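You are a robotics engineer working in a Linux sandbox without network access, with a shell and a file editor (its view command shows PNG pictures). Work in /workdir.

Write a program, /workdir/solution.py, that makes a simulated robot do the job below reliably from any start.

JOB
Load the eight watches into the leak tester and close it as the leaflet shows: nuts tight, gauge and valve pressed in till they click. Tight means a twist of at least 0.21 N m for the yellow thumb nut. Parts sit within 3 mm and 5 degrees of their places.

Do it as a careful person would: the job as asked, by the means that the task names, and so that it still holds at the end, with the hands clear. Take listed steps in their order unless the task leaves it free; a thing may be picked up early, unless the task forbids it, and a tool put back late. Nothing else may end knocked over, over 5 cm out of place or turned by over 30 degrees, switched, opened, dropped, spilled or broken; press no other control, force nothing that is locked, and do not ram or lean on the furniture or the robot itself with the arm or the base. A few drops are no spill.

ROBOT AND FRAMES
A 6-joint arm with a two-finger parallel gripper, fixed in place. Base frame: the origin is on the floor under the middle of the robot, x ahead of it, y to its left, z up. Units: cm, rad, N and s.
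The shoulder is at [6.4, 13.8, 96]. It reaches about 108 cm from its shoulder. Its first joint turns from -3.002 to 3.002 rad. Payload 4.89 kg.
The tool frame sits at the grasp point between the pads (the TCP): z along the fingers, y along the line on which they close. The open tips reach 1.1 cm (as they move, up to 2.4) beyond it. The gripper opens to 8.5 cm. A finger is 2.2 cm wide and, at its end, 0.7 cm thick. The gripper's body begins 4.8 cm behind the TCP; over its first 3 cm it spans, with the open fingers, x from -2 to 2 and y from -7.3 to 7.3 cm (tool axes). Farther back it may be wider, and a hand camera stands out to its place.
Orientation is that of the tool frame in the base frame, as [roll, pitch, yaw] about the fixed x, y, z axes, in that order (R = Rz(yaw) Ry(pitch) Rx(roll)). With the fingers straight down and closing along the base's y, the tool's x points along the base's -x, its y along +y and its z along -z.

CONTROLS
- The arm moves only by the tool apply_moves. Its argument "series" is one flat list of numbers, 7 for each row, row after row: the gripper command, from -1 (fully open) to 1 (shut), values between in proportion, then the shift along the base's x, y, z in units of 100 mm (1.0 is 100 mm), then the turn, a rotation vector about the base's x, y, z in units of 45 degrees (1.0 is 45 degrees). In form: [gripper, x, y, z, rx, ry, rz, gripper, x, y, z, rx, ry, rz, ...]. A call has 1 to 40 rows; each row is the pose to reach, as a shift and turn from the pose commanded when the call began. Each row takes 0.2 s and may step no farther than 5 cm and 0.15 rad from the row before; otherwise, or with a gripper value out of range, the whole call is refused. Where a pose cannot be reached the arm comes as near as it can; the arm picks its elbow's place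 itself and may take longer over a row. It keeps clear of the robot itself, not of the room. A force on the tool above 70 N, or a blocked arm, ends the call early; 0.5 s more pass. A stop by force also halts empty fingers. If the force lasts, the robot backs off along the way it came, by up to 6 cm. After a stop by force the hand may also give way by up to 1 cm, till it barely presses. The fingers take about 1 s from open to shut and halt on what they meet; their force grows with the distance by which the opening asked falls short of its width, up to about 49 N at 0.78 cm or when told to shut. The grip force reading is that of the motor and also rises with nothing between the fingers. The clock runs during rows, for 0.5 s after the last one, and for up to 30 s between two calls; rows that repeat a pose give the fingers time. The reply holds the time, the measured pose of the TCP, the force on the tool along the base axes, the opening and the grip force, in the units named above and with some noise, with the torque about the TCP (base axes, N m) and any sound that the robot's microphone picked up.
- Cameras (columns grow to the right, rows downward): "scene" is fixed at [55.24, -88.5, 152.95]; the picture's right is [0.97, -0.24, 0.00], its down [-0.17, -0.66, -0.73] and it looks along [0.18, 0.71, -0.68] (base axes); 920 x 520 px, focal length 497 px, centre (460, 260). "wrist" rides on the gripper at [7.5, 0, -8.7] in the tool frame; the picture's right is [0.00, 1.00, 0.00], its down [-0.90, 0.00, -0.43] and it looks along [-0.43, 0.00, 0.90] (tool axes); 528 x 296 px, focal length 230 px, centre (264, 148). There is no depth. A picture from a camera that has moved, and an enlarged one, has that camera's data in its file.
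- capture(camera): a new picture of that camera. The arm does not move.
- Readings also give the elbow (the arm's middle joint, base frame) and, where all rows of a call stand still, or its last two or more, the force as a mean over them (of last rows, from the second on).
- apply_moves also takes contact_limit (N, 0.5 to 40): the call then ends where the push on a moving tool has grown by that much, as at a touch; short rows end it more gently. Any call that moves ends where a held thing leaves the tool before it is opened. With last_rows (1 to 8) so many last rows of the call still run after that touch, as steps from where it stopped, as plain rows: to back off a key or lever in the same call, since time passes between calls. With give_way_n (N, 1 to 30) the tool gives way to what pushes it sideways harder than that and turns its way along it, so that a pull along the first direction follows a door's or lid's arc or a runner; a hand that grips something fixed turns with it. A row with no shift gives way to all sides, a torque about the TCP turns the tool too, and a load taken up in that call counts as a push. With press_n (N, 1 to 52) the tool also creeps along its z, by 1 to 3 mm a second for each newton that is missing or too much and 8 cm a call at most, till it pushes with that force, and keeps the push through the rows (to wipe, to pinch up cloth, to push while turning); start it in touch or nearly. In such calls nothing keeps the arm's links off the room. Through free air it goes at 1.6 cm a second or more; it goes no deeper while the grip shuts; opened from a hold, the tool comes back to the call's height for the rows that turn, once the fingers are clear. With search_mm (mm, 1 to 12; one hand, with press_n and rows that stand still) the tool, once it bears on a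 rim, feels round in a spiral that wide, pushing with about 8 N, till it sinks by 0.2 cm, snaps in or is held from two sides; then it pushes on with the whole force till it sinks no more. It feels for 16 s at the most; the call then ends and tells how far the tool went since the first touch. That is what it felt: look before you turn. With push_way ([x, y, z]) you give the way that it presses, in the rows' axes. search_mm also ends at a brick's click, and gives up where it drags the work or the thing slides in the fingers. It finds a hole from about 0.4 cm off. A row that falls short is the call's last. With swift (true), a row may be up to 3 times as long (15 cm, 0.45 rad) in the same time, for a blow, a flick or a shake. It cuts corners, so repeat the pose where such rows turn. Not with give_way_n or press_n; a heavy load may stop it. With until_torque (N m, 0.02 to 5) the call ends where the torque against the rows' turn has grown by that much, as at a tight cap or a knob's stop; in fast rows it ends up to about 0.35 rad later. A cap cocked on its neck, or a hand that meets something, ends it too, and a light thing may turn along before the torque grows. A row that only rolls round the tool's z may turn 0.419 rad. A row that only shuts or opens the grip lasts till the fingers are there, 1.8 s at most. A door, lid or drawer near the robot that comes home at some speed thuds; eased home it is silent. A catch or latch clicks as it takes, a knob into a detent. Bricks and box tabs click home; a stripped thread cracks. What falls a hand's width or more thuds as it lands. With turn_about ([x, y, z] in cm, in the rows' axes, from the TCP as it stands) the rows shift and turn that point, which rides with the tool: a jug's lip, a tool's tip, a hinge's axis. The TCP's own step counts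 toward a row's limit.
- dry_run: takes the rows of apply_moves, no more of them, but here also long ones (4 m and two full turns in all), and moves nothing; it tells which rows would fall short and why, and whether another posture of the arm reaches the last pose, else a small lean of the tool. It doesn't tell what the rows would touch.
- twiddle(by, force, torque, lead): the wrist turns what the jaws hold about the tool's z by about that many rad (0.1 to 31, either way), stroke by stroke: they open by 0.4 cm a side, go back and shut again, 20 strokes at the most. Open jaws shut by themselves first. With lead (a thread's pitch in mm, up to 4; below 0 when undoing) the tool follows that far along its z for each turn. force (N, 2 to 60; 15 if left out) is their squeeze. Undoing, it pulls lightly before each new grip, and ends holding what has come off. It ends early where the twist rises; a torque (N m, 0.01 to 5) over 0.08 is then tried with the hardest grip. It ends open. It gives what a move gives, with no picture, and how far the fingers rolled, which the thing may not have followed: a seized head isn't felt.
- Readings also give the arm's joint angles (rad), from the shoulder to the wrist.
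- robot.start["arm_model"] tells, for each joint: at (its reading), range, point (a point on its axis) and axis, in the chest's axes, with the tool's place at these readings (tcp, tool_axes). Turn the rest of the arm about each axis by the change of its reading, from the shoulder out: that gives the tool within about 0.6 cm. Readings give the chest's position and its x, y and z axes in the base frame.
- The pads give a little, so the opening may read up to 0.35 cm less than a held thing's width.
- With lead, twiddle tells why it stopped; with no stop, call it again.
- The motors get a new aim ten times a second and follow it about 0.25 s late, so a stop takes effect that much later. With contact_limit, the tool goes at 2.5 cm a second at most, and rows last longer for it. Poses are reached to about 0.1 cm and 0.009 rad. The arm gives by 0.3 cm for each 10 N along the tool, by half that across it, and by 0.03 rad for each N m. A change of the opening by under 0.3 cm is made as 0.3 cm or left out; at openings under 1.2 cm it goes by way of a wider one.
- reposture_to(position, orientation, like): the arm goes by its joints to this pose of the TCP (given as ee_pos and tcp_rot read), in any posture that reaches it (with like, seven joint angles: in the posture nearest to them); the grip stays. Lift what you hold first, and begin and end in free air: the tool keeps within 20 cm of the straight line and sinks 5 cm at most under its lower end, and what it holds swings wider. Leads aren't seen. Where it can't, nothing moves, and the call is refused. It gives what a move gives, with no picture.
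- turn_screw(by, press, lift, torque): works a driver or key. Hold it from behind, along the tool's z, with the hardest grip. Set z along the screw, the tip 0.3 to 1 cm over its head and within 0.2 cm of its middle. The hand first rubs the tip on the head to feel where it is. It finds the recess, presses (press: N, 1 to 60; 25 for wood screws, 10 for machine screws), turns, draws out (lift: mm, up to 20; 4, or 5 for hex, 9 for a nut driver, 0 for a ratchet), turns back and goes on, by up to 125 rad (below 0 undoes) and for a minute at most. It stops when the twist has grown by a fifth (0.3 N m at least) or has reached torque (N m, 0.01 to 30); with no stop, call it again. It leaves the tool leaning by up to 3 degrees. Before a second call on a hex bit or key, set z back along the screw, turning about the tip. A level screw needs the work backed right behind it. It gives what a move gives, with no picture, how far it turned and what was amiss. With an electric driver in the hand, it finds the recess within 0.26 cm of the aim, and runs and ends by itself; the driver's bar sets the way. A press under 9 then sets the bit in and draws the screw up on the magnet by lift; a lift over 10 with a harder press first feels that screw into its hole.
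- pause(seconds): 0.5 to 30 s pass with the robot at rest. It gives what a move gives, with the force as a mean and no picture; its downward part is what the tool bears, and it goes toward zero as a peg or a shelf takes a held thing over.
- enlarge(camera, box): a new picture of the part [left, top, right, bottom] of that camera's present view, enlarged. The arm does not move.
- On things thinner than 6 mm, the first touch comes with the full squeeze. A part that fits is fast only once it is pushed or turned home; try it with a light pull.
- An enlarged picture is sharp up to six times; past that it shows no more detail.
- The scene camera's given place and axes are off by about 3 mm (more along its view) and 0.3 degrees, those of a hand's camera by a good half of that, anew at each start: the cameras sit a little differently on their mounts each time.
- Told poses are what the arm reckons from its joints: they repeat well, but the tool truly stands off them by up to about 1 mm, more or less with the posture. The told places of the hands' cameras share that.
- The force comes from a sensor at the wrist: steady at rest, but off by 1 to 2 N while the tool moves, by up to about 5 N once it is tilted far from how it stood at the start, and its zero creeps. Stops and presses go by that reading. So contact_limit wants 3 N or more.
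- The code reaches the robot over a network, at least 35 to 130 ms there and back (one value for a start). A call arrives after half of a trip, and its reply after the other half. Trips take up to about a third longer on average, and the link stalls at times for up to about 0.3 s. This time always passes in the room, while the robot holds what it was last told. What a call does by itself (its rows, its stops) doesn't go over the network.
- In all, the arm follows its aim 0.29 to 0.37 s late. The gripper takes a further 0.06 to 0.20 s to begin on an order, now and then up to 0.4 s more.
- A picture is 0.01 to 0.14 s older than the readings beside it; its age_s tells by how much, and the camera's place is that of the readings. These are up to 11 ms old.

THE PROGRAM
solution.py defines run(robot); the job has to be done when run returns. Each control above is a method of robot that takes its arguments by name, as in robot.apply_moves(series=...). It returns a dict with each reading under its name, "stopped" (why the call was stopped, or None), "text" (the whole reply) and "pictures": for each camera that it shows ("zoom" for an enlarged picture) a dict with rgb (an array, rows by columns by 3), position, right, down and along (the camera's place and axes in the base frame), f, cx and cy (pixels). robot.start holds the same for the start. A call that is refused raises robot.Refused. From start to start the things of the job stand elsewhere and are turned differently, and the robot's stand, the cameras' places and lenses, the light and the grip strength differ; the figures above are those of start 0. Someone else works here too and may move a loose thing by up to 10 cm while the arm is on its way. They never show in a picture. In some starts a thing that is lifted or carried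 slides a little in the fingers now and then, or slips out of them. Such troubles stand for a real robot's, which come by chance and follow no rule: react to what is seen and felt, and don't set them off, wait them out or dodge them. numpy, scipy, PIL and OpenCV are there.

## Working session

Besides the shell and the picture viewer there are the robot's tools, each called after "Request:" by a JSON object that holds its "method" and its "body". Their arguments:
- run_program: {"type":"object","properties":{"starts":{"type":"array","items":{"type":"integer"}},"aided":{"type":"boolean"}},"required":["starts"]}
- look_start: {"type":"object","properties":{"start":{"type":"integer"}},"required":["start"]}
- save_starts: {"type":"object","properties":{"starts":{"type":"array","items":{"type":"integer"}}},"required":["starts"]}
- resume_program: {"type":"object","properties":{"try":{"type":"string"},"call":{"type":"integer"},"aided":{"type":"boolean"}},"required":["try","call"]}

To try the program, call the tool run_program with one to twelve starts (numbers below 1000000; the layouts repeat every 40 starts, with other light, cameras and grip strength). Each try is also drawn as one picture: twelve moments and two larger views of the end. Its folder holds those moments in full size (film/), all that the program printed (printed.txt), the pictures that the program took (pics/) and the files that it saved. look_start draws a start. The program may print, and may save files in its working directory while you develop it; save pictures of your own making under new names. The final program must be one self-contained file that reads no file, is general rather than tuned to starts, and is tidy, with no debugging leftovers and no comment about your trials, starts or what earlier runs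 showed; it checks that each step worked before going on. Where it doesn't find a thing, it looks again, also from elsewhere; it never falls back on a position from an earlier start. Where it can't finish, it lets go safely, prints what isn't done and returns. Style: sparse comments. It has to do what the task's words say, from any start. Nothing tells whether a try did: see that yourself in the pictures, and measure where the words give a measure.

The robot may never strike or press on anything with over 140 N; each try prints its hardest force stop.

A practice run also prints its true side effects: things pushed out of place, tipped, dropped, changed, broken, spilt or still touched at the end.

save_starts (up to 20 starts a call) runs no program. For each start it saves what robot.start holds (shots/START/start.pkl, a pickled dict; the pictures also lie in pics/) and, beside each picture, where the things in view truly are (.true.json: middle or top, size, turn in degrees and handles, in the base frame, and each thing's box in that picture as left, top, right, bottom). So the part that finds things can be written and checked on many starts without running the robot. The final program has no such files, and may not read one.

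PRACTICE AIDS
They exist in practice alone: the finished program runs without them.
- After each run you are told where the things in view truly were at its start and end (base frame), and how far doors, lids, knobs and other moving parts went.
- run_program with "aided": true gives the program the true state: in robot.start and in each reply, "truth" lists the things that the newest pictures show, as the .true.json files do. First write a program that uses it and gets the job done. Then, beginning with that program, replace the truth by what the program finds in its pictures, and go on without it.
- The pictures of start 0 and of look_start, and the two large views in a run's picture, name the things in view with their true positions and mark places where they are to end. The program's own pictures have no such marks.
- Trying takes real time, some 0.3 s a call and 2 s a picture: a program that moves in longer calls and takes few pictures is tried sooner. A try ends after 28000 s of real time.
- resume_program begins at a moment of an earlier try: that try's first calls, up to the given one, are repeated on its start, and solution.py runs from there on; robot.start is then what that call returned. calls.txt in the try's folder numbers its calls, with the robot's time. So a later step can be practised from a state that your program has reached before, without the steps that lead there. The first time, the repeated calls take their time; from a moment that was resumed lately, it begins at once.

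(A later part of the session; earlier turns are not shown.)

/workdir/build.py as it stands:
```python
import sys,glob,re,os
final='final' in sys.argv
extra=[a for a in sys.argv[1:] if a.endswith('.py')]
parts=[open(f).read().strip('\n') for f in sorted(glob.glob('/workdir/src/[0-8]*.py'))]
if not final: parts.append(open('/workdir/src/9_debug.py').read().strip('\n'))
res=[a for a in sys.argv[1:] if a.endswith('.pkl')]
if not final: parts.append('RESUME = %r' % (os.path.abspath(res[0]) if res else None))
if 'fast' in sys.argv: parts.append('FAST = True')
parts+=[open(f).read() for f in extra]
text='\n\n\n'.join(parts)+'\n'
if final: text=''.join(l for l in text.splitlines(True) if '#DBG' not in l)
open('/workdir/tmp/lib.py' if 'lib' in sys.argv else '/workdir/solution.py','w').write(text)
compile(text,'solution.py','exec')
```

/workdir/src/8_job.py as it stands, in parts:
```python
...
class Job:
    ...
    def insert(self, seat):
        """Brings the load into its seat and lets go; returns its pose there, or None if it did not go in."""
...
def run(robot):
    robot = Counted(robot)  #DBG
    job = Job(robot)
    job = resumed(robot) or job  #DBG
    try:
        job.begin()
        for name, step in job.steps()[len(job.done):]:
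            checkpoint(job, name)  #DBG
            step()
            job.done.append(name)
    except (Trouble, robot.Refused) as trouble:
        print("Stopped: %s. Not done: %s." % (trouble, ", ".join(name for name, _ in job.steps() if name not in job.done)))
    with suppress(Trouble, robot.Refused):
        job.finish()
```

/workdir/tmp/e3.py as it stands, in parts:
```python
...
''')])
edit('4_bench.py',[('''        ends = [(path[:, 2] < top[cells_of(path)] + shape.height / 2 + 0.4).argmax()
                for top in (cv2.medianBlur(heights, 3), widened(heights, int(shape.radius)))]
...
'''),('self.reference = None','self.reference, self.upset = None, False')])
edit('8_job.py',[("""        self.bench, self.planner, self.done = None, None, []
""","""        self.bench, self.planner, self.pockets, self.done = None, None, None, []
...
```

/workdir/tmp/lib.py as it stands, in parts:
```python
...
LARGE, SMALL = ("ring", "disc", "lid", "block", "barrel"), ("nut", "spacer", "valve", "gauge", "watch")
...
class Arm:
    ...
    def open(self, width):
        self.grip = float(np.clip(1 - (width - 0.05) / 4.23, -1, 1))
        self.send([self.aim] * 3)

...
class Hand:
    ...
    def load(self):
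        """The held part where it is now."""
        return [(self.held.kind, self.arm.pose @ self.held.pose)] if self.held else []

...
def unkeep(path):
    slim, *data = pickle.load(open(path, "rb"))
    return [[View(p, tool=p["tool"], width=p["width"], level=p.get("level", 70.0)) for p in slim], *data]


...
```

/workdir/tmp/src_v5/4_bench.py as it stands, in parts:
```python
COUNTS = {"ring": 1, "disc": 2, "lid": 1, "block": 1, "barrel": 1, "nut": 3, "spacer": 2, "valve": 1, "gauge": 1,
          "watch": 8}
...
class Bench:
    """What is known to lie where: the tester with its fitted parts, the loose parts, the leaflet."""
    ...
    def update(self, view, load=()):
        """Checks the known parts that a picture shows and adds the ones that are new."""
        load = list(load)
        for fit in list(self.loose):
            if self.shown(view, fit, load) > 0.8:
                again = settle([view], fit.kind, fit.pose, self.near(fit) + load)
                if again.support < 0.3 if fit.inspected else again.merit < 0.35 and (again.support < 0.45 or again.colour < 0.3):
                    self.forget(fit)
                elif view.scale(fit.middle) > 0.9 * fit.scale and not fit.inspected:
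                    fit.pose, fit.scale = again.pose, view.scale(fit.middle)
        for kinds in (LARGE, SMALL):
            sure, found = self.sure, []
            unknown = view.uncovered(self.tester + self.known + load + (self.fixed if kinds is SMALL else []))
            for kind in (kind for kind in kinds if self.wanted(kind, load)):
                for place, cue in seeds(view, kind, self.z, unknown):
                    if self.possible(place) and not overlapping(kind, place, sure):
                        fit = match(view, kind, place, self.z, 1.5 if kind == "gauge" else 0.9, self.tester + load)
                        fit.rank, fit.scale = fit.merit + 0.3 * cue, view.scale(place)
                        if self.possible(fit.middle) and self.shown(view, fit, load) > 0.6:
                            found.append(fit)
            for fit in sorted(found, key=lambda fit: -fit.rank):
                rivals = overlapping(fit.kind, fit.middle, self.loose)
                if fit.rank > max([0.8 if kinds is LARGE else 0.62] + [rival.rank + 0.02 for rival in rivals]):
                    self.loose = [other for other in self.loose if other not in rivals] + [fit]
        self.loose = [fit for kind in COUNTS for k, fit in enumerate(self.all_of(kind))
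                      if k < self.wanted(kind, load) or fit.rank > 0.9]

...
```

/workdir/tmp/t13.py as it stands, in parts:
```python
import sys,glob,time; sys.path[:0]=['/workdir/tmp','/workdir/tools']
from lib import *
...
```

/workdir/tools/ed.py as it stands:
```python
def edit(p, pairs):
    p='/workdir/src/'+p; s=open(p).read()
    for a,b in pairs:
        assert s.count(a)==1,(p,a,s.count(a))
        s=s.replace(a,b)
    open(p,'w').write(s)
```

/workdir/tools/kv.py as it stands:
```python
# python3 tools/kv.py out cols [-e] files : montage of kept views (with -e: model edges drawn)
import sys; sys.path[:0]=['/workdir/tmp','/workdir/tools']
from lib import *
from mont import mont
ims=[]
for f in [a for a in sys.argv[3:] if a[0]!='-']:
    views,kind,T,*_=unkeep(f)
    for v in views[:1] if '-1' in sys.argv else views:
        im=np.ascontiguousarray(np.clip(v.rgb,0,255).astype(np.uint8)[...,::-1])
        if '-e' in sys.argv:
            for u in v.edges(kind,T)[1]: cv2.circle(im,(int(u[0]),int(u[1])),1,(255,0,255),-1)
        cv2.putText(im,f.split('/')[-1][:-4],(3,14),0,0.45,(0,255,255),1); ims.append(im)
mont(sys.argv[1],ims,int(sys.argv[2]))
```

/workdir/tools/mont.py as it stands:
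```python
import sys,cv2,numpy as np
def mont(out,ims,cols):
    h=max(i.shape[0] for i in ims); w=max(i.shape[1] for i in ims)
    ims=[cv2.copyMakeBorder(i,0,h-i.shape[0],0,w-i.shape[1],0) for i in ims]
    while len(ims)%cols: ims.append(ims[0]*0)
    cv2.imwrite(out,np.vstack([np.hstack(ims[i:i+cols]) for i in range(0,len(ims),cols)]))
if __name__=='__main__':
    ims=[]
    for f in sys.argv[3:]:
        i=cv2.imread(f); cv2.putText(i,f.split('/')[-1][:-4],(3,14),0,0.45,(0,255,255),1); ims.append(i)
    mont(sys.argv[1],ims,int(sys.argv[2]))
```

```bash
cd /workdir && grep -v '^  move' runs/028_start85/log.txt | head -70 | cut -c1-260; ls runs/028_start85 | head -40
```

```text
base base[80.92 -13.55 73.99 y-0.0 t0.1] s0.84 c1.00 n294
leaflet [25.5 18.   0. ] [ 25.5 -24.    0. ]
calibration [ 0.0682  0.066  -0.3004 -0.002   0.0005 -0.0006  0.0872  0.0466  0.0073
  0.0012] [base[81.01 -13.51 74.00 y0.0 t0.0] s0.94 c1.00 n236, base[81.01 -13.51 74.00 y0.0 t0.0] s0.85 c1.00 n275, base[81.01 -13.51 74.00 y0.0 t0.0] s0.94 c1.00 n234, base[81.01 -13.51 74.00 y0.0 t0.0] s0.86 c1.00 n231, base[81.01 -13.51 74.00 y0.0 t0.0] s0
map [81.01 -13.51 74.00 y0.0 t0.0] 111.27256 
   barrel[91.32 7.63 74.00 y-0.0 t0.1] s0.80 c1.00 n276 r1.10 
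   block[62.47 -19.48 74.00 y0.1 t0.0] s1.00 c1.00 n84 r1.28 
   block[82.98 31.17 74.00 y-83.4 t0.0] s0.70 c1.00 n47 r0.94 
   disc[67.37 24.98 74.00 y71.6 t0.0] s0.96 c1.00 n200 r1.26 
   disc[73.07 7.91 74.00 y-2.4 t0.1] s0.94 c1.00 n200 r1.24 
   lid[90.03 -38.06 74.00 y76.2 t0.1] s0.98 c1.00 n162 r1.22 
   nut[81.75 -54.63 74.00 y28.4 t0.0] s1.00 c1.00 n105 r1.30 
   nut[76.18 -60.82 74.00 y44.8 t0.0] s0.99 c1.00 n102 r1.29 
   nut[89.05 -53.57 74.00 y0.7 t0.0] s0.99 c1.00 n102 r1.29 
   spacer[62.54 10.37 74.00 y-0.0 t0.0] s0.99 c1.00 n87 r1.27 
   spacer[60.34 5.75 73.99 y0.0 t0.0] s0.98 c1.00 n88 r1.26 
   valve[71.51 -24.71 74.68 y-101.1 t83.0] s0.55 c1.00 n91 r0.78 
   watch[71.66 -53.27 73.99 y119.2 t0.0] s0.83 c1.00 n100 r1.13 
   watch[71.52 -35.11 73.99 y70.9 t0.1] s0.81 c1.00 n100 r1.11 
   watch[63.46 -53.11 73.99 y99.7 t0.0] s0.74 c1.00 n100 r1.04 
   watch[62.69 -9.56 73.99 y143.1 t0.0] s0.73 c0.99 n100 r1.00 
   watch[63.33 -35.30 73.99 y67.0 t0.0] s0.73 c1.00 n100 r0.98 
   watch[63.35 -28.11 73.99 y98.9 t0.0] s0.68 c1.00 n100 r0.98 
   watch[70.05 -42.07 73.99 y113.1 t0.0] s0.68 c1.00 n81 r0.98 
   watch[62.36 -43.77 73.99 y65.5 t0.0] s0.69 c1.00 n100 r0.90

===== ring call 31 time 58.4 cpu 10
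SEARCH ring 1
changes []
INSPECT [ 81.  -13.5  77.2] 2 ring[82.16 -14.10 77.51 y1.7 t24.3] s0.16 c0.00 n400 TRUTH []
INSPECT [88.6  5.  74.6] 3 ring[80.23 4.41 82.45 y-8.9 t39.3] s0.14 c0.00 n389 TRUTH []
INSPECT [86.1 30.2 76.3] 1 ring[87.07 31.70 75.36 y-0.0 t0.1] s0.89 c1.00 n572 TRUTH []

plan ring[87.07 31.70 75.36 y-0.0 t0.1] s0.89 c1.00 n572 final tool [85.19 38.73 77.87 y-165.0 t179.9] cost 0.40 0.8 goal [81.01 -13.51 75.60 y-30.0 t0.0]
close ring[87.08 31.69 75.37 y-0.0 t0.0] s0.91 c1.00 n154 was [87.07 31.70 75.36 y-0.0 t0.1]
closed 0.84 37.6
gripped ring[87.06 31.70 75.37 y-0.0 t0.3] s0.88 c0.95 n104 free [0.00 0.00 0.00 y-0.0 t0.0] in tool [0.00 0.03 0.08 y-0.1 t0.6]
in hand ring[81.04 -13.58 77.69 y-29.7 t0.3] s0.77 c0.85 n106 same 0.79 of 0.88 change [0.00 -0.04 -0.10 y-0.0 t0.5] 
lowered [0.00 -0.03 1.05 y-0.2 t0.2] [0.6, -0.4, 1.0]
placed ring[81.02 -13.42 75.55 y-30.0 t0.5] s0.92 c1.00 n106 [-0.04 0.07 -0.05 y0.0 t0.5]

===== lower disc call 90 time 189.5 cpu 23

plan disc[67.37 24.98 74.00 y71.6 t0.0] s0.96 c1.00 n200 final tool [67.36 24.98 77.25 y161.6 t180.0] cost 0.43 0.8 goal [81.01 -13.51 76.80 y90.0 t0.0]
close disc[67.41 24.91 74.04 y71.6 t0.0] s0.96 c1.00 n250 was [67.40 24.93 74.01 y71.6 t0.1]
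closed 2.4 37.5
gripped disc[67.38 24.86 74.06 y71.7 t0.1] s0.96 c1.00 n194 free [-0.00 0.00 0.01 y-0.0 t0.1] in tool [-0.01 -0.02 0.00 y-0.2 t0.1]
in hand disc[81.00 -13.54 83.10 y90.0 t0.1] s0.89 c1.00 n196 same 0.90 of 0.96 change [-0.00 -0.01 -0.01 y-0.0 t0.1] 
lowered [0.02 0.04 0.08 y0.0 t0.2] [0.1, 0.2, 0.0]
placed disc[80.96 -13.49 76.83 y90.0 t0.1] s0.94 c1.00 n241 [0.02 0.05 0.04 y-0.0 t0.1]

===== lower watches call 112 time 226.1 cpu 24

plan watch[71.66 -53.27 73.99 y119.2 t0.0] s0.83 c1.00 n100 final tool [71.66 -53.27 76.46 y119.2 t180.0] cost 0.46 0.8 goal [80.97 -9.59 77.22 y90.0 t0.1]
close watch[71.63 -53.34 74.00 y119.4 t0.0] s1.00 c1.00 n100 was [71.69 -53.37 73.98 y118.1 t0.0]
closed 3.89 17.4
gripped watch[71.63 -53.34 74.03 y119.1 t0.2] s0.95 c1.00 n87 free [0.00 -0.00 0.01 y-0.0 t0.1] in tool [0.04 -0.02 -0.05 y0.1 t0.4]
crown 6.0 side 1
in hand watch[84.87 -13.53 79.04 y-0.1 t1.9] s0.94 c1.00 n85 same 0.18 of 0.95 change [0.02 0.00 -0.33 y0.1 t1.5] SLID
in hand watch[84.88 -13.49 79.41 y0.0 t0.1] s0.91 c1.00 n85 same 0.89 of 0.95 change [0.00 -0.00 -0.00 y0.1 t0.2] 
lowered [0.03 -0.04 0.02 y0.0 t0.1] [0.7, 0.1, 0.6]
placed watch[84.88 -13.50 77.13 y-0.1 t2.0] s0.98 c1.00 n100 [0.02 -0.01 -0.09 y-0.1 t2.1]

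plan watch[71.52 -35.11 73.99 y70.9 t0.1] s0.81 c1.00 n100 final tool [71.52 -35.11 76.46 y70.9 t179.9] cost 0.63 0.8 goal [80.97 -9.59 77.22 y90.0 t0.1]
close watch[71.46 -35.23 74.01 y70.9 t0.2] s0.97 c0.89 n100 was [71.53 -35.07 73.99 y71.4 t0.1]
closed 3.89 17.1
gripped watch[71.44 -35.23 74.04 y70.9 t0.2] s0.98 c0.94 n87 free [0.01 -0.00 0.01 y0.0 t0.1] in tool [0.00 -0.02 -0.05 y-0.1 t0.1]
crown 70.7 side 1
in hand watch[80.99 -9.54 79.41 y89.9 t0.4] s0.92 c1.00 n87 same 0.91 of 0.98 change [0.00 -0.00 -0.00 y-0.1 t0.2] 
lowered [0.01 -0.01 0.20 y-0.1 t0.1] [0.9, -0.2, 0.8]
c031.pkl
c090.pkl
c112.pkl
c187.pkl
c206.pkl
c237.pkl
c350.pkl
c368.pkl
c394.pkl
c424.pkl
c545.pkl
c576.pkl
calls.txt
film
film.png
k001_calib_base.pkl
k002_scout_base.pkl
k003_scout_base.pkl
k004_scout_base.pkl
k005_scout_base.pkl
k006_scout_base.pkl
k007_scout_base.pkl
k008_top_ring.pkl
k009_scout_base.pkl
k010_inspect_ring.pkl
k011_scout_base.pkl
k012_scout_base.pkl
k013_scout_base.pkl
k014_scout_base.pkl
k015_scout_base.pkl
k016_inspect_ring.pkl
k017_inspect_ring.pkl
k018_wide_ring.pkl
k019_close_ring.pkl
k020_grip_ring.pkl
k021_hand_ring.pkl
k022_placed_ring.pkl
k023_wide_disc.pkl
k024_close_disc.pkl
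k025_grip_disc.pkl
```

```bash
cd /workdir && python3 tools/kv.py tmp/a.png 2 runs/028_start85/k00[2-7]_scout_base.pkl runs/028_start85/k01[45]_scout_base.pkl
```

```text
(no output)
```

View /workdir/tmp/a.png

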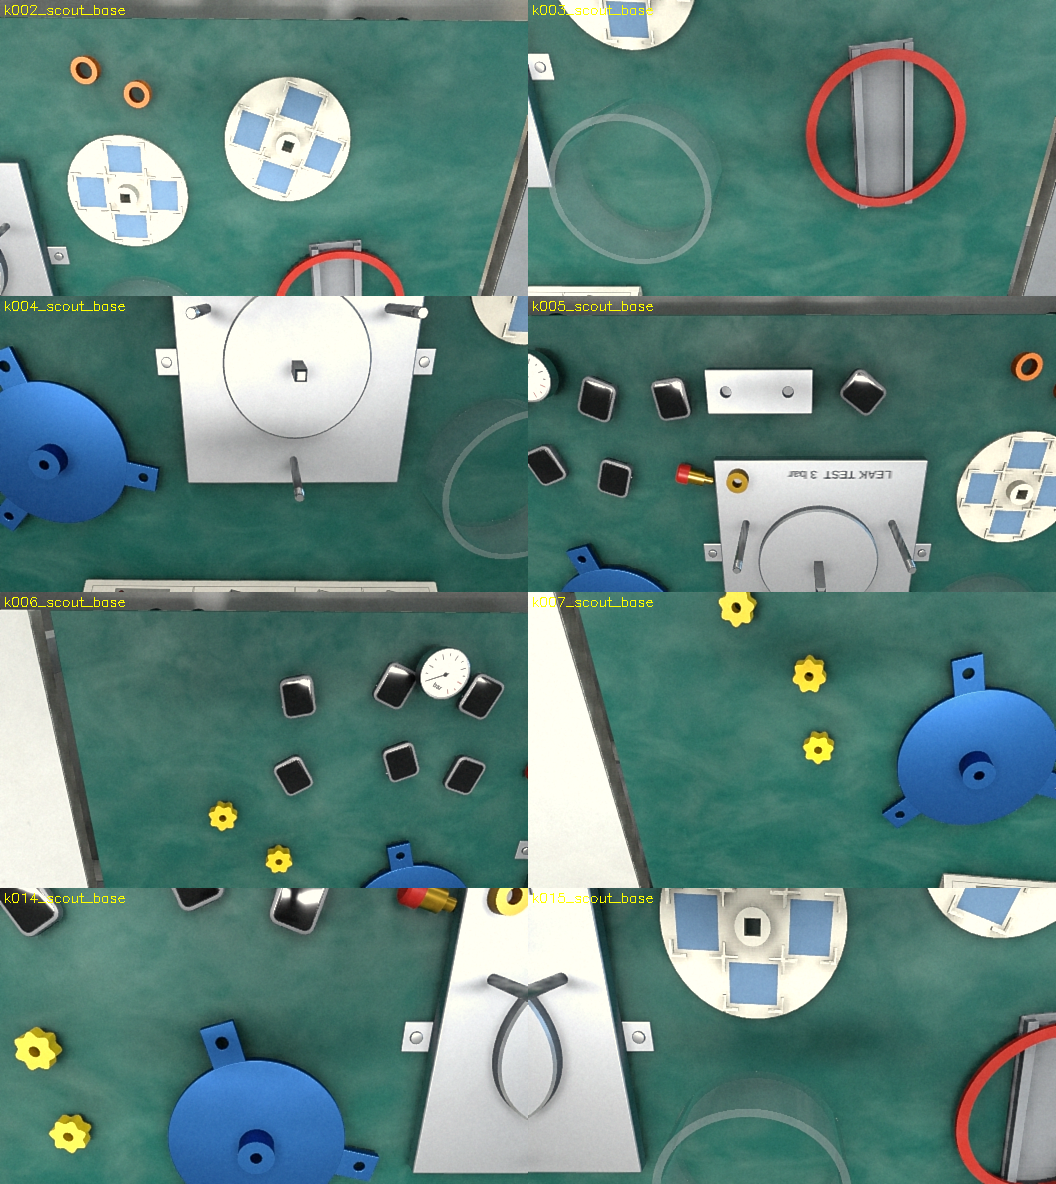

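```bash
cd /workdir && cp -r src tmp/src_v6 && python3 - <<'E'
import sys
sys.path.insert(0,'/workdir/tools')
from ed import edit
edit('4_bench.py',[("""            sure, found = self.sure, []
""","""            sure, found = [fit for fit in self.sure if kinds is SMALL or fit.kind != "block"], []
""")])
edit('8_job.py',[("""    except (Trouble, robot.Refused) as trouble:
""","""    except Exception as trouble:
        import traceback; log(traceback.format_exc())  #DBG
""")])
E
python3 build.py lib && cat > tmp/t15.py <<'E'
import sys,glob,os,pickle
os.chdir('/workdir/tmp')
exec(open('/workdir/tmp/lib.py').read())
log=lambda *a:None
for run in sys.argv[1:]:
    ks=sorted(glob.glob('/workdir/'+run+'/k00[2-7]_scout_base.pkl'))
    st=pickle.load(open(sorted(glob.glob('/workdir/'+run+'/c*.pkl'))[0],'rb'))
    b=Bench(st['bench']['base']); vars(b).update(st['bench']); b.loose=[]
    for k in ks:
        v=unkeep(k)[0][0]; b.update(v)
    c=Counter(f.kind for f in b.sure)
    print(run,{k:c[k]-COUNTS[k] for k in COUNTS if c[k]!=COUNTS[k]}, 'was', {k:n-COUNTS[k] for k in COUNTS for n in [sum(d['kind']==k and d['rank']>0.9 for d in st['loose'])] if n!=COUNTS[k]})
E
python3 tmp/t15.py runs/028_start* runs/026_start* runs/025_start*
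```

```text
runs/028_start48 {'gauge': -1} was {'gauge': np.int64(-1)}
runs/028_start56 {'gauge': -1, 'watch': -2} was {'gauge': np.int64(-1), 'watch': np.int64(-2)}
runs/028_start81 {'watch': -1} was {'watch': np.int64(-1)}
runs/028_start82 {'watch': -1} was {'valve': np.int64(-1), 'watch': np.int64(-1)}
runs/028_start83 {'nut': -1, 'watch': -4} was {'nut': np.int64(-1), 'watch': np.int64(-4)}
runs/028_start85 {'valve': -1, 'gauge': -1, 'watch': -1} was {'ring': -1, 'block': np.int64(1), 'valve': np.int64(-1), 'gauge': -1}
runs/026_start40 {} was {}
runs/026_start42 {'valve': -1, 'watch': -2} was {'valve': np.int64(-1), 'watch': np.int64(-2)}
runs/026_start44 {} was {}
runs/026_start47 {'valve': -1, 'gauge': -1, 'watch': -4} was {'valve': np.int64(-1), 'gauge': -1, 'watch': np.int64(-6)}
runs/026_start50 {'valve': -1, 'watch': -1} was {'valve': np.int64(-1), 'watch': np.int64(-1)}
runs/026_start54 {'gauge': -1} was {'gauge': -1}
runs/026_start55 {'valve': -1, 'gauge': -1} was {'valve': -1, 'gauge': np.int64(-1)}
runs/026_start56 {'gauge': -1, 'watch': -3} was {'gauge': np.int64(-1), 'watch': np.int64(-3)}
runs/026_start58 {'valve': -1, 'gauge': -1} was {'valve': np.int64(-1), 'gauge': np.int64(-1), 'watch': np.int64(-1)}
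runs/026_start81 {'watch': -2} was {'watch': np.int64(-2)}
runs/025_start43 {'watch': -1} was {'watch': np.int64(-1)}
runs/025_start45 {'valve': -1, 'gauge': -1, 'watch': -5} was {'valve': np.int64(-1), 'gauge': -1, 'watch': np.int64(-5)}
runs/025_start46 {'valve': -1, 'watch': -4} was {'valve': np.int64(-1), 'watch': np.int64(-4)}
runs/025_start49 {'valve': -1, 'gauge': -1} was {'valve': np.int64(-1), 'gauge': np.int64(-1)}
runs/025_start51 {'valve': -1, 'gauge': -1} was {'valve': np.int64(-1), 'gauge': np.int64(-1)}
runs/025_start52 {'valve': -1, 'watch': -1} was {'valve': -1, 'watch': np.int64(-1)}
runs/025_start53 {'valve': -1, 'watch': -1} was {'valve': np.int64(-1), 'watch': np.int64(-1)}
runs/025_start54 {'gauge': -1} was {'gauge': -1}
```

```bash
cd /workdir && python3 build.py && grep -c . solution.py && tail -5 solution.py
```

```text
1999
        job.scout.record()
    return job


RESUME = None
```

Request:
{"method": "run_program", "body": {"starts": [80,84,86,87,88,89,91,92,93,97,98,99]}}

```text
start 80: the program ran to its end; ended at 1627 s after 592 calls; force stops 0; side effects: none; picture: runs/029_start80/film.png
truly, at the start (base frame, cm): red sealing ring middle [96.0, 37.1, 75.5], turned -9.0 degrees; clear pressure barrel middle [94.7, 15.5, 77.5], turned 153.0 degrees; blue pressure lid middle [91.9, -37.6, 75.7], turned 172.0 degrees; carousel disc middle [73.4, 44.2, 74.8], turned -125.0 degrees; orange spacer middle [73.2, 15.7, 74.6], turned 2.0 degrees; sealed grey watch middle [84.3, -19.6, 74.5], turned 155.0 degrees; sealed grey watch middle [67.6, -18.9, 74.5], turned -157.0 degrees; sealed grey watch middle [66.9, -36.7, 74.5], turned -93.0 degrees; sealed grey watch middle [75.1, -26.3, 74.5], turned -25.0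 degrees; carousel disc middle [72.8, 25.7, 74.8], turned 83.0 degrees; orange spacer middle [65.4, 14.0, 74.6], turned 60.0 degrees; sealed grey watch middle [75.5, -17.9, 74.5], turned -101.0 degrees; sealed grey watch middle [68.4, -46.1, 74.5], turned 172.0 degrees; sealed grey watch middle [68.1, -52.6, 74.5], turned 162.0 degrees; sealed grey watch middle [76.5, -40.8, 74.5], turned -72.0 degrees; yellow thumb nut middle [86.5, -58.1, 74.9], turned 74.0 degrees
truly, at the end (base frame, cm): red sealing ring middle [86.0, -3.6, 75.8], turned 35.0 degrees; clear pressure barrel middle [86.0, -3.5, 79.6], turned 149.0 degrees; blue pressure lid middle [85.3, -4.8, 84.3], turned 150.0 degrees; carousel disc middle [86.0, -3.4, 80.4], turned -180.0 degrees; sealed grey watch middle [82.2, -3.4, 80.5], turned -180.0 degrees; sealed grey watch middle [86.1, 0.4, 77.7], turned 90.0 degrees; carousel disc middle [86.1, -3.5, 77.6], turned 90.0 degrees; sealed grey watch middle [82.2, -3.5, 77.7], turned -180.0 degrees; yellow thumb nut middle [81.4, -11.5, 84.8], turned 57.0 degrees; yellow thumb nut middle [95.2, -3.5, 84.8], turned -76.0 degrees; yellow thumb nut middle [81.4, 4.5, 84.8], turned -158.0 degrees; pressure gauge middle [86.1, -3.5, 86.9], turned 128.0 degrees; red relief valve middle [76.2, -12.0, 77.9], turned 147.0 degrees; fitting holder middle [68.7, -8.9, 74.9], turned -91.0 degrees; leaflet middle [118.3, -1.4, 87.3], turned -90.0 degrees

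start 84: the program ran to its end; ended at 1490 s after 543 calls; force stops 0; side effects: none; picture: runs/029_start84/film.png
truly, at the start (base frame, cm): red sealing ring middle [84.6, 39.5, 75.5], turned 24.0 degrees; clear pressure barrel middle [78.6, 19.5, 77.5], turned -1.0 degrees; blue pressure lid middle [82.8, -26.3, 75.7], turned -106.0 degrees; carousel disc middle [63.5, 40.4, 74.8], turned -92.0 degrees; orange spacer middle [61.8, 4.6, 74.6], turned -45.0 degrees; sealed grey watch middle [58.4, -39.4, 74.5], turned 113.0 degrees; sealed grey watch middle [70.8, -45.9, 74.5], turned 83.0 degrees; sealed grey watch middle [58.0, -29.9, 74.5], turned -96.0 degrees; sealed grey watch middle [67.5, -55.9, 74.5], turned 75.0 degrees; carousel disc middle [60.4, 17.9, 74.8], turned -132.0 degrees; orange spacer middle [55.2, 3.2, 74.6], turned -28.0 degrees; sealed grey watch middle [66.3, -19.0, 74.5], turned -104.0 degrees; sealed grey watch middle [87.1, -45.3, 74.5], turned -144.0 degrees; sealed grey watch middle [67.1, -30.2, 74.5], turned -86.0 degrees; sealed grey watch middle [67.4, -36.1, 74.5], turned -117.0 degrees; yellow thumb nut middle [57.4, -49.0, 74.9], turned -167.0 degrees
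truly, at the end (base frame, cm): red sealing ring middle [76.0, -3.5, 75.8], turned -21.0 degrees; clear pressure barrel middle [76.1, -3.5, 79.6], turned -27.0 degrees; blue pressure lid middle [77.6, -3.5, 84.3], turned -90.0 degrees; carousel disc middle [76.0, -3.6, 77.6], turned -90.0 degrees; sealed grey watch middle [72.2, -3.6, 80.5], turned 180.0 degrees; sealed grey watch middle [76.0, -7.5, 77.7], turned -90.0 degrees; carousel disc middle [76.0, -3.5, 80.4], turned -180.0 degrees; sealed grey watch middle [72.1, -3.6, 77.7], turned 179.0 degrees; sealed grey watch middle [76.1, -7.4, 80.5], turned -91.0 degrees; yellow thumb nut middle [71.4, -11.5, 84.8], turned -164.0 degrees; yellow thumb nut middle [85.2, -3.5, 84.8], turned 3.0 degrees; yellow thumb nut middle [71.4, 4.5, 84.8], turned 155.0 degrees; pressure gauge middle [76.0, -3.5, 86.9], turned -34.0 degrees; red relief valve middle [66.2, -12.0, 77.9], turned -116.0 degrees; fitting holder middle [57.5, -9.5, 74.9], turned -90.0 degrees; leaflet middle [108.1, 0.0, 87.3], turned -87.0 degrees

start 86: the program ran to its end; ended at 1588 s after 592 calls; force stops 0; side effects: none; picture: runs/029_start86/film.png
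truly, at the start (base frame, cm): red sealing ring middle [86.9, 24.5, 75.5], turned 1.0 degrees; clear pressure barrel middle [81.0, 1.7, 77.5], turned 2.0 degrees; blue pressure lid middle [85.6, -48.7, 75.7], turned 92.0 degrees; carousel disc middle [65.5, 24.5, 74.8], turned -176.0 degrees; orange spacer middle [61.1, -7.7, 74.6], turned 6.0 degrees; sealed grey watch middle [53.4, -34.3, 74.5], turned 88.0 degrees; sealed grey watch middle [55.6, -44.1, 74.5], turned -109.0 degrees; sealed grey watch middle [58.4, -68.0, 74.5], turned -86.0 degrees; sealed grey watch middle [74.3, -63.0, 74.5], turned 74.0 degrees; carousel disc middle [61.6, 4.9, 74.8], turned 69.0 degrees; orange spacer middle [58.6, -12.9, 74.6], turned -41.0 degrees; sealed grey watch middle [70.2, -33.7, 74.5], turned -106.0 degrees; sealed grey watch middle [63.4, -40.1, 74.5], turned -88.0 degrees; sealed grey watch middle [58.4, -62.0, 74.5], turned -173.0 degrees; sealed grey watch middle [70.3, -53.4, 74.5], turned -65.0 degrees; yellow thumb nut middle [65.6, -65.0, 74.9], turned -104.0 degrees
truly, at the end (base frame, cm): red sealing ring middle [76.1, -18.4, 75.8], turned -30.0 degrees; clear pressure barrel middle [76.0, -18.5, 79.6], turned -12.0 degrees; blue pressure lid middle [75.3, -19.8, 84.3], turned 150.0 degrees; carousel disc middle [76.0, -18.5, 77.6], turned 180.0 degrees; sealed grey watch middle [76.1, -22.4, 77.7], turned -91.0 degrees; sealed grey watch middle [76.1, -22.4, 80.5], turned -90.0 degrees; carousel disc middle [76.0, -18.4, 80.4], turned 90.0 degrees; sealed grey watch middle [72.2, -18.5, 77.8], turned 180.0 degrees; sealed grey watch middle [72.2, -18.4, 80.5], turned -180.0 degrees; yellow thumb nut middle [71.4, -26.5, 84.8], turned -75.0 degrees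; yellow thumb nut middle [85.2, -18.5, 84.8], turned 48.0 degrees; yellow thumb nut middle [71.4, -10.5, 84.8], turned -19.0 degrees; pressure gauge middle [76.1, -18.4, 86.9], turned 155.0 degrees; red relief valve middle [66.2, -27.0, 77.9], turned -60.0 degrees; fitting holder middle [57.5, -24.5, 74.9], turned -90.0 degrees; leaflet middle [104.3, -11.9, 87.3], turned -97.0 degrees

start 87: the program ran to its end; ended at 1461 s after 526 calls; force stops 0; side effects: none; picture: runs/029_start87/film.png
truly, at the start (base frame, cm): red sealing ring middle [84.9, 36.0, 75.5], turned -14.0 degrees; clear pressure barrel middle [83.7, 11.2, 77.5], turned 60.0 degrees; blue pressure lid middle [87.7, -37.4, 75.7], turned -86.0 degrees; carousel disc middle [61.0, 34.0, 74.8], turned -81.0 degrees; orange spacer middle [57.3, 1.8, 74.6], turned -100.0 degrees; sealed grey watch middle [62.3, -50.5, 74.5], turned 146.0 degrees; sealed grey watch middle [82.4, -52.1, 74.5], turned -139.0 degrees; sealed grey watch middle [56.6, -31.8, 74.5], turned 167.0 degrees; sealed grey watch middle [73.4, -45.2, 74.5], turned -171.0 degrees; carousel disc middle [62.9, 15.2, 74.8], turned -103.0 degrees; orange spacer middle [60.2, -3.9, 74.6], turned 104.0 degrees; sealed grey watch middle [61.8, -23.5, 74.5], turned -93.0 degrees; sealed grey watch middle [64.1, -38.6, 74.5], turned 133.0 degrees; sealed grey watch middle [73.1, -24.6, 74.5], turned -69.0 degrees; sealed grey watch middle [71.5, -39.0, 74.5], turned -76.0 degrees; yellow thumb nut middle [69.6, -60.6, 74.9], turned -170.0 degrees
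truly, at the end (base frame, cm): red sealing ring middle [75.9, -8.5, 75.8], turned -43.0 degrees; clear pressure barrel middle [75.9, -8.5, 79.6], turned 47.0 degrees; blue pressure lid middle [77.5, -8.5, 84.3], turned -90.0 degrees; carousel disc middle [76.1, -8.5, 77.6], turned -90.0 degrees; carousel disc middle [76.0, -8.5, 80.4], turned -91.0 degrees; yellow thumb nut middle [71.4, -0.5, 84.8], turned -122.0 degrees; yellow thumb nut middle [71.4, -16.5, 84.8], turned -54.0 degrees; yellow thumb nut middle [85.2, -8.5, 84.8], turned 45.0 degrees; pressure gauge middle [75.9, -8.5, 86.9], turned -175.0 degrees; red relief valve middle [66.2, -17.0, 77.9], turned 143.0 degrees; fitting holder middle [57.5, -14.5, 74.9], turned -90.0 degrees; leaflet middle [108.5, -2.3, 87.3], turned -97.0 degrees

start 88: the program ran to its end; ended at 1720 s after 621 calls; force stops 0; side effects: none; picture: runs/029_start88/film.png
truly, at the start (base frame, cm): red sealing ring middle [89.5, 31.3, 75.5], turned -6.0 degrees; clear pressure barrel middle [89.4, 7.1, 77.5], turned 55.0 degrees; blue pressure lid middle [86.6, -40.9, 75.7], turned 69.0 degrees; carousel disc middle [68.5, 32.5, 74.8], turned -100.0 degrees; orange spacer middle [62.8, -9.9, 74.6], turned 170.0 degrees; sealed grey watch middle [62.0, -35.0, 74.5], turned -67.0 degrees; sealed grey watch middle [65.8, -43.3, 74.5], turned -27.0 degrees; sealed grey watch middle [59.6, -43.6, 74.5], turned -171.0 degrees; sealed grey watch middle [61.1, -51.6, 74.5], turned -87.0 degrees; carousel disc middle [66.3, 11.3, 74.8], turned -58.0 degrees; orange spacer middle [63.7, -5.2, 74.6], turned 66.0 degrees; sealed grey watch middle [69.2, -34.3, 74.5], turned -93.0 degrees; sealed grey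 watch middle [66.8, -55.3, 74.5], turned -11.0 degrees; sealed grey watch middle [86.9, -60.1, 74.5], turned 37.0 degrees; sealed grey watch middle [69.3, -49.3, 74.5], turned -97.0 degrees; yellow thumb nut middle [61.2, -57.6, 74.9], turned 6.0 degrees
truly, at the end (base frame, cm): red sealing ring middle [81.1, -13.4, 75.8], turned -35.0 degrees; clear pressure barrel middle [81.0, -13.5, 79.6], turned 40.0 degrees; blue pressure lid middle [80.3, -12.1, 84.3], turned 30.0 degrees; carousel disc middle [81.0, -13.5, 77.6], turned -90.0 degrees; carousel disc middle [81.1, -13.6, 80.4], turned -90.0 degrees; yellow thumb nut middle [90.2, -13.5, 84.8], turned 30.0 degrees; yellow thumb nut middle [76.4, -21.5, 84.8], turned 48.0 degrees; yellow thumb nut middle [76.4, -5.5, 84.8], turned -136.0 degrees; pressure gauge middle [81.1, -13.4, 86.9], turned 176.0 degrees; red relief valve middle [71.2, -22.0, 77.9], turned -128.0 degrees; fitting holder middle [62.5, -19.5, 74.9], turned -90.0 degrees; leaflet middle [113.8, -15.7, 87.3], turned -91.0 degrees

start 89: the program ran to its end; ended at 1637 s after 597 calls; force stops 0; side effects: none; picture: runs/029_start89/film.png
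truly, at the start (base frame, cm): red sealing ring middle [86.9, 23.3, 75.5], turned 17.0 degrees; clear pressure barrel middle [85.5, 4.2, 77.5], turned 87.0 degrees; blue pressure lid middle [86.0, -40.1, 75.7], turned 166.0 degrees; carousel disc middle [66.7, 22.4, 74.8], turned -36.0 degrees; orange spacer middle [67.1, -11.8, 74.6], turned -64.0 degrees; sealed grey watch middle [65.5, -33.8, 74.5], turned -107.0 degrees; sealed grey watch middle [62.5, -40.8, 74.5], turned -132.0 degrees; sealed grey watch middle [79.7, -56.1, 74.5], turned -105.0 degrees; sealed grey watch middle [87.3, -57.9, 74.5], turned -177.0 degrees; carousel disc middle [68.3, 2.0, 74.8], turned -91.0 degrees; orange spacer middle [60.6, -14.0, 74.6], turned 36.0 degrees; sealed grey watch middle [67.4, -20.7, 74.5], turned 1.0 degrees; sealed grey watch middle [69.7, -44.0, 74.5], turned -73.0 degrees; sealed grey watch middle [64.6, -72.8, 74.5], turned -121.0 degrees; sealed grey watch middle [69.6, -59.8, 74.5], turned -73.0 degrees; yellow thumb nut middle [61.5, -58.5, 74.9], turned 91.0 degrees
truly, at the end (base frame, cm): red sealing ring middle [81.0, -18.4, 75.8], turned -14.0 degrees; clear pressure barrel middle [81.0, -18.5, 79.6], turned 82.0 degrees; blue pressure lid middle [80.2, -19.8, 84.3], turned 150.0 degrees; carousel disc middle [81.0, -18.6, 77.6], turned 0.0 degrees; sealed grey watch middle [77.1, -18.5, 77.7], turned -180.0 degrees; carousel disc middle [81.0, -18.6, 80.4], turned -91.0 degrees; yellow thumb nut middle [76.4, -10.5, 84.8], turned 115.0 degrees; yellow thumb nut middle [76.4, -26.5, 84.8], turned -89.0 degrees; yellow thumb nut middle [90.2, -18.5, 84.8], turned 129.0 degrees; pressure gauge middle [81.0, -18.5, 86.9], turned -98.0 degrees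; red relief valve middle [71.2, -27.0, 77.9], turned 168.0 degrees; fitting holder middle [62.5, -24.5, 74.9], turned -90.0 degrees; leaflet middle [115.6, -17.0, 87.3], turned -90.0 degrees

start 91: the program ran to its end; ended at 1580 s after 610 calls; force stops 0; side effects: none; picture: runs/029_start91/film.png
truly, at the start (base frame, cm): red sealing ring middle [77.1, 21.9, 75.5], turned 1.0 degrees; clear pressure barrel middle [87.3, -2.1, 77.5], turned 14.0 degrees; blue pressure lid middle [85.5, -50.2, 75.7], turned 163.0 degrees; carousel disc middle [59.7, 25.7, 74.8], turned 2.0 degrees; orange spacer middle [59.6, -19.0, 74.6], turned 104.0 degrees; sealed grey watch middle [54.5, -40.1, 74.5], turned -62.0 degrees; sealed grey watch middle [59.1, -47.4, 74.5], turned -99.0 degrees; sealed grey watch middle [58.1, -56.4, 74.5], turned 26.0 degrees; sealed grey watch middle [56.9, -78.7, 74.5], turned 70.0 degrees; carousel disc middle [65.3, -1.6, 74.8], turned -112.0 degrees; orange spacer middle [54.4, -17.9, 74.6], turned -34.0 degrees; sealed grey watch middle [63.8, -38.9, 74.5], turned 35.0 degrees; sealed grey watch middle [67.6, -46.2, 74.5], turned -135.0 degrees; sealed grey watch middle [69.3, -52.3, 74.5], turned -80.0 degrees; sealed grey watch middle [75.6, -65.9, 74.5], turned -127.0 degrees; yellow thumb nut middle [66.6, -60.9, 74.9], turned 172.0 degrees
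truly, at the end (base frame, cm): red sealing ring middle [76.1, -23.4, 75.8], turned -38.0 degrees; clear pressure barrel middle [76.0, -23.5, 79.6], turned -2.0 degrees; blue pressure lid middle [75.2, -24.8, 84.3], turned 150.0 degrees; carousel disc middle [76.0, -23.4, 80.4], turned 0.0 degrees; sealed grey watch middle [72.1, -23.5, 77.7], turned 180.0 degrees; carousel disc middle [76.0, -23.5, 77.6], turned -90.0 degrees; sealed grey watch middle [76.0, -27.4, 77.8], turned -90.0 degrees; sealed grey watch middle [72.1, -23.4, 80.5], turned 180.0 degrees; yellow thumb nut middle [85.2, -23.5, 84.8], turned -154.0 degrees; yellow thumb nut middle [71.4, -31.5, 84.8], turned -122.0 degrees; yellow thumb nut middle [71.4, -15.5, 84.8], turned 102.0 degrees; pressure gauge middle [76.0, -23.5, 86.9], turned 72.0 degrees; red relief valve middle [66.2, -32.0, 77.9], turned -128.0 degrees; fitting holder middle [57.5, -29.5, 74.9], turned -90.0 degrees; leaflet middle [109.0, -22.9, 87.3], turned -89.0 degrees

start 92: the program ran to its end; ended at 1606 s after 600 calls; force stops 0; side effects: none; picture: runs/029_start92/film.png
truly, at the start (base frame, cm): red sealing ring middle [88.7, 38.4, 75.5], turned -1.0 degrees; clear pressure barrel middle [91.2, 18.6, 77.5], turned -73.0 degrees; blue pressure lid middle [88.5, -33.8, 75.7], turned 19.0 degrees; carousel disc middle [65.1, 48.7, 74.8], turned 77.0 degrees; orange spacer middle [65.5, 30.8, 74.6], turned -30.0 degrees; sealed grey watch middle [61.9, -20.3, 74.5], turned -98.0 degrees; sealed grey watch middle [60.7, -27.8, 74.5], turned -109.0 degrees; sealed grey watch middle [61.5, -35.9, 74.5], turned -102.0 degrees; sealed grey watch middle [64.4, -46.3, 74.5], turned 130.0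 degrees; carousel disc middle [72.0, 19.8, 74.8], turned -180.0 degrees; orange spacer middle [61.3, 2.2, 74.6], turned -53.0 degrees; sealed grey watch middle [69.2, -18.5, 74.5], turned -94.0 degrees; sealed grey watch middle [70.1, -25.5, 74.5], turned -81.0 degrees; sealed grey watch middle [68.3, -34.1, 74.5], turned -84.0 degrees; sealed grey watch middle [72.0, -41.3, 74.5], turned -120.0 degrees; yellow thumb nut middle [67.0, -60.3, 74.9], turned 172.0 degrees
truly, at the end (base frame, cm): red sealing ring middle [81.1, -3.5, 75.8], turned -42.0 degrees; clear pressure barrel middle [81.1, -3.5, 79.6], turned -102.0 degrees; blue pressure lid middle [80.3, -2.1, 84.3], turned 30.0 degrees; carousel disc middle [81.0, -3.6, 80.4], turned 90.0 degrees; carousel disc middle [81.1, -3.6, 77.6], turned 180.0 degrees; yellow thumb nut middle [76.4, 4.5, 84.8], turned -126.0 degrees; yellow thumb nut middle [90.2, -3.5, 84.8], turned 155.0 degrees; yellow thumb nut middle [76.4, -11.5, 84.8], turned 143.0 degrees; pressure gauge middle [81.1, -3.5, 86.9], turned -78.0 degrees; red relief valve middle [71.2, -12.0, 77.9], turned -125.0 degrees; fitting holder middle [62.5, -9.5, 74.9], turned -90.0 degrees; leaflet middle [112.8, 0.3, 87.3], turned -92.0 degrees

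start 93: the program ran to its end; ended at 1598 s after 571 calls; force stops 0; side effects: none; picture: runs/029_start93/film.png
truly, at the start (base frame, cm): red sealing ring middle [78.5, 27.0, 75.5], turned 1.0 degrees; clear pressure barrel middle [78.5, 3.7, 77.5], turned 0.0 degrees; blue pressure lid middle [87.4, -47.8, 75.7], turned -178.0 degrees; carousel disc middle [60.7, 24.8, 74.8], turned -100.0 degrees; orange spacer middle [57.1, -7.9, 74.6], turned 125.0 degrees; sealed grey watch middle [57.7, -37.4, 74.5], turned -15.0 degrees; sealed grey watch middle [78.4, -68.2, 74.5], turned -21.0 degrees; sealed grey watch middle [56.5, -43.4, 74.5], turned -178.0 degrees; sealed grey watch middle [61.9, -63.2, 74.5], turned -16.0 degrees; carousel disc middle [60.5, 5.9, 74.8], turned -55.0 degrees; orange spacer middle [57.9, -14.8, 74.6], turned 119.0 degrees; sealed grey watch middle [71.9, -44.9, 74.5], turned 73.0 degrees; sealed grey watch middle [64.0, -42.7, 74.5], turned -82.0 degrees; sealed grey watch middle [68.5, -31.9, 74.5], turned 78.0 degrees; sealed grey watch middle [68.8, -56.3, 74.5], turned -120.0 degrees; yellow thumb nut middle [56.1, -61.3, 74.9], turned 96.0 degrees
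truly, at the end (base frame, cm): red sealing ring middle [76.0, -18.4, 75.8], turned -25.0 degrees; clear pressure barrel middle [76.0, -18.4, 79.6], turned -16.0 degrees; blue pressure lid middle [75.3, -19.8, 84.3], turned 150.0 degrees; carousel disc middle [76.1, -18.5, 77.6], turned -90.0 degrees; sealed grey watch middle [76.1, -22.3, 80.5], turned -90.0 degrees; sealed grey watch middle [76.1, -22.3, 77.8], turned -90.0 degrees; carousel disc middle [76.0, -18.5, 80.4], turned -88.0 degrees; yellow thumb nut middle [71.4, -26.5, 84.8], turned 129.0 degrees; yellow thumb nut middle [85.2, -18.5, 84.8], turned -86.0 degrees; yellow thumb nut middle [71.4, -10.5, 84.8], turned -135.0 degrees; pressure gauge middle [76.0, -18.5, 86.9], turned 158.0 degrees; red relief valve middle [66.2, -27.0, 77.9], turned -75.0 degrees; fitting holder middle [57.5, -24.5, 74.9], turned -90.0 degrees; leaflet middle [102.4, -7.1, 87.3], turned -80.0 degrees

start 97: the program ran to its end; ended at 1530 s after 543 calls; force stops 0; side effects: none; picture: runs/029_start97/film.png
truly, at the start (base frame, cm): red sealing ring middle [80.8, 28.9, 75.5], turned 7.0 degrees; clear pressure barrel middle [89.9, 8.4, 77.5], turned -104.0 degrees; blue pressure lid middle [86.5, -39.4, 75.7], turned 5.0 degrees; carousel disc middle [62.8, 29.5, 74.8], turned -83.0 degrees; orange spacer middle [57.5, -9.7, 74.6], turned 115.0 degrees; sealed grey watch middle [54.2, -28.8, 74.5], turned 14.0 degrees; sealed grey watch middle [60.5, -36.9, 74.5], turned -81.0 degrees; sealed grey watch middle [54.8, -39.5, 74.5], turned -84.0 degrees; sealed grey watch middle [62.0, -56.9, 74.5], turned -24.0 degrees; carousel disc middle [63.4, 8.8, 74.8], turned -87.0 degrees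; orange spacer middle [62.8, -11.2, 74.6], turned 26.0 degrees; sealed grey watch middle [71.5, -29.8, 74.5], turned -33.0 degrees; sealed grey watch middle [82.7, -65.4, 74.5], turned -161.0 degrees; sealed grey watch middle [63.2, -43.1, 74.5], turned -97.0 degrees; sealed grey watch middle [70.6, -53.4, 74.5], turned -121.0 degrees; yellow thumb nut middle [70.3, -67.9, 74.9], turned 81.0 degrees
truly, at the end (base frame, cm): red sealing ring middle [76.1, -13.4, 75.8], turned -25.0 degrees; clear pressure barrel middle [76.0, -13.5, 79.6], turned -119.0 degrees; blue pressure lid middle [75.2, -12.1, 84.3], turned 30.0 degrees; carousel disc middle [76.0, -13.5, 77.6], turned -90.0 degrees; carousel disc middle [76.0, -13.6, 80.4], turned -91.0 degrees; yellow thumb nut middle [71.4, -21.5, 84.8], turned 110.0 degrees; yellow thumb nut middle [85.2, -13.5, 84.8], turned -133.0 degrees; yellow thumb nut middle [71.4, -5.5, 84.8], turned 88.0 degrees; pressure gauge middle [76.0, -13.4, 86.9], turned -115.0 degrees; red relief valve middle [66.2, -22.0, 77.9], turned 145.0 degrees; fitting holder middle [57.5, -19.5, 74.9], turned -90.0 degrees; leaflet middle [110.9, -14.1, 87.3], turned -90.0 degrees

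start 98: the program ran to its end; ended at 1451 s after 554 calls; force stops 0; side effects: none; picture: runs/029_start98/film.png
truly, at the start (base frame, cm): red sealing ring middle [83.1, 30.0, 75.5], turned -29.0 degrees; clear pressure barrel middle [86.7, 7.1, 77.5], turned -95.0 degrees; blue pressure lid middle [83.2, -47.1, 75.7], turned 3.0 degrees; carousel disc middle [62.7, 27.1, 74.8], turned -90.0 degrees; orange spacer middle [60.5, -8.3, 74.6], turned 68.0 degrees; sealed grey watch middle [55.9, -33.3, 74.5], turned 148.0 degrees; sealed grey watch middle [78.9, -70.7, 74.5], turned 128.0 degrees; sealed grey watch middle [58.9, -58.0, 74.5], turned -86.0 degrees; sealed grey watch middle [57.2, -50.5, 74.5], turned -98.0 degrees; carousel disc middle [58.9, 11.1, 74.8], turned -166.0 degrees; orange spacer middle [71.1, -29.3, 74.6], turned -173.0 degrees; sealed grey watch middle [83.9, -30.3, 74.5], turned 159.0 degrees; sealed grey watch middle [76.1, -31.6, 74.5], turned 10.0 degrees; sealed grey watch middle [68.4, -44.0, 74.5], turned -71.0 degrees; sealed grey watch middle [67.5, -53.2, 74.5], turned -82.0 degrees; yellow thumb nut middle [55.6, -69.1, 74.9], turned -38.0 degrees
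truly, at the end (base frame, cm): red sealing ring middle [76.1, -13.5, 75.8], turned -60.0 degrees; clear pressure barrel middle [76.0, -13.5, 79.6], turned -120.0 degrees; blue pressure lid middle [75.3, -12.2, 84.3], turned 30.0 degrees; carousel disc middle [76.0, -13.5, 77.6], turned -90.0 degrees; sealed grey watch middle [72.2, -13.4, 80.5], turned 179.0 degrees; sealed grey watch middle [72.1, -13.5, 77.7], turned 179.0 degrees; sealed grey watch middle [76.0, -17.4, 80.5], turned -91.0 degrees; carousel disc middle [76.0, -13.5, 80.4], turned 179.0 degrees; sealed grey watch middle [76.0, -17.4, 77.8], turned -90.0 degrees; yellow thumb nut middle [71.4, -5.5, 84.8], turned -11.0 degrees; yellow thumb nut middle [85.2, -13.5, 84.8], turned -138.0 degrees; yellow thumb nut middle [71.4, -21.5, 84.8], turned 145.0 degrees; pressure gauge middle [76.0, -13.6, 86.9], turned 19.0 degrees; red relief valve middle [66.3, -22.0, 77.9], turned 164.0 degrees; fitting holder middle [57.5, -19.5, 74.9], turned -90.0 degrees; leaflet middle [107.6, -16.5, 87.3], turned -89.0 degrees

start 99: the program ran to its end; ended at 1401 s after 501 calls; force stops 0; side effects: none; picture: runs/029_start99/film.png
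truly, at the start (base frame, cm): red sealing ring middle [89.1, -17.3, 75.5], turned -55.0 degrees; clear pressure barrel middle [75.0, -39.3, 77.5], turned 63.0 degrees; blue pressure lid middle [41.9, -70.5, 75.7], turned 104.0 degrees; carousel disc middle [72.6, -6.4, 74.8], turned -120.0 degrees; orange spacer middle [43.6, -27.0, 74.6], turned -73.0 degrees; sealed grey watch middle [22.2, -52.8, 74.5], turned -130.0 degrees; sealed grey watch middle [26.7, -58.7, 74.5], turned -48.0 degrees; sealed grey watch middle [19.0, -72.7, 74.5], turned 159.0 degrees; sealed grey watch middle [1.8, -67.3, 74.5], turned 118.0 degrees; carousel disc middle [60.8, -20.0, 74.8], turned -158.0 degrees; orange spacer middle [47.0, -23.5, 74.6], turned -120.0 degrees; sealed grey watch middle [33.0, -46.7, 74.5], turned -138.0 degrees; sealed grey watch middle [15.8, -65.8, 74.5], turned -131.0 degrees; sealed grey watch middle [32.2, -55.4, 74.5], turned 111.0 degrees; sealed grey watch middle [20.2, -61.3, 74.5], turned -156.0 degrees; yellow thumb nut middle [7.7, -71.7, 74.9], turned 8.0 degrees
truly, at the end (base frame, cm): red sealing ring middle [55.0, -45.5, 75.8], turned -81.0 degrees; clear pressure barrel middle [54.9, -45.6, 79.6], turned 47.0 degrees; blue pressure lid middle [53.3, -46.0, 84.3], turned 105.0 degrees; carousel disc middle [54.9, -45.6, 77.6], turned -135.0 degrees; carousel disc middle [54.9, -45.6, 80.4], turned -136.0 degrees; yellow thumb nut middle [61.3, -52.1, 84.8], turned 63.0 degrees; yellow thumb nut middle [45.9, -48.0, 84.8], turned 176.0 degrees; yellow thumb nut middle [57.2, -36.7, 84.8], turned 143.0 degrees; pressure gauge middle [54.8, -45.6, 86.9], turned -13.0 degrees; red relief valve middle [41.9, -44.7, 77.9], turned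 115.0 degrees; fitting holder middle [37.5, -36.8, 74.9], turned -135.0 degrees; leaflet middle [76.2, -70.7, 87.3], turned -135.0 degrees
```

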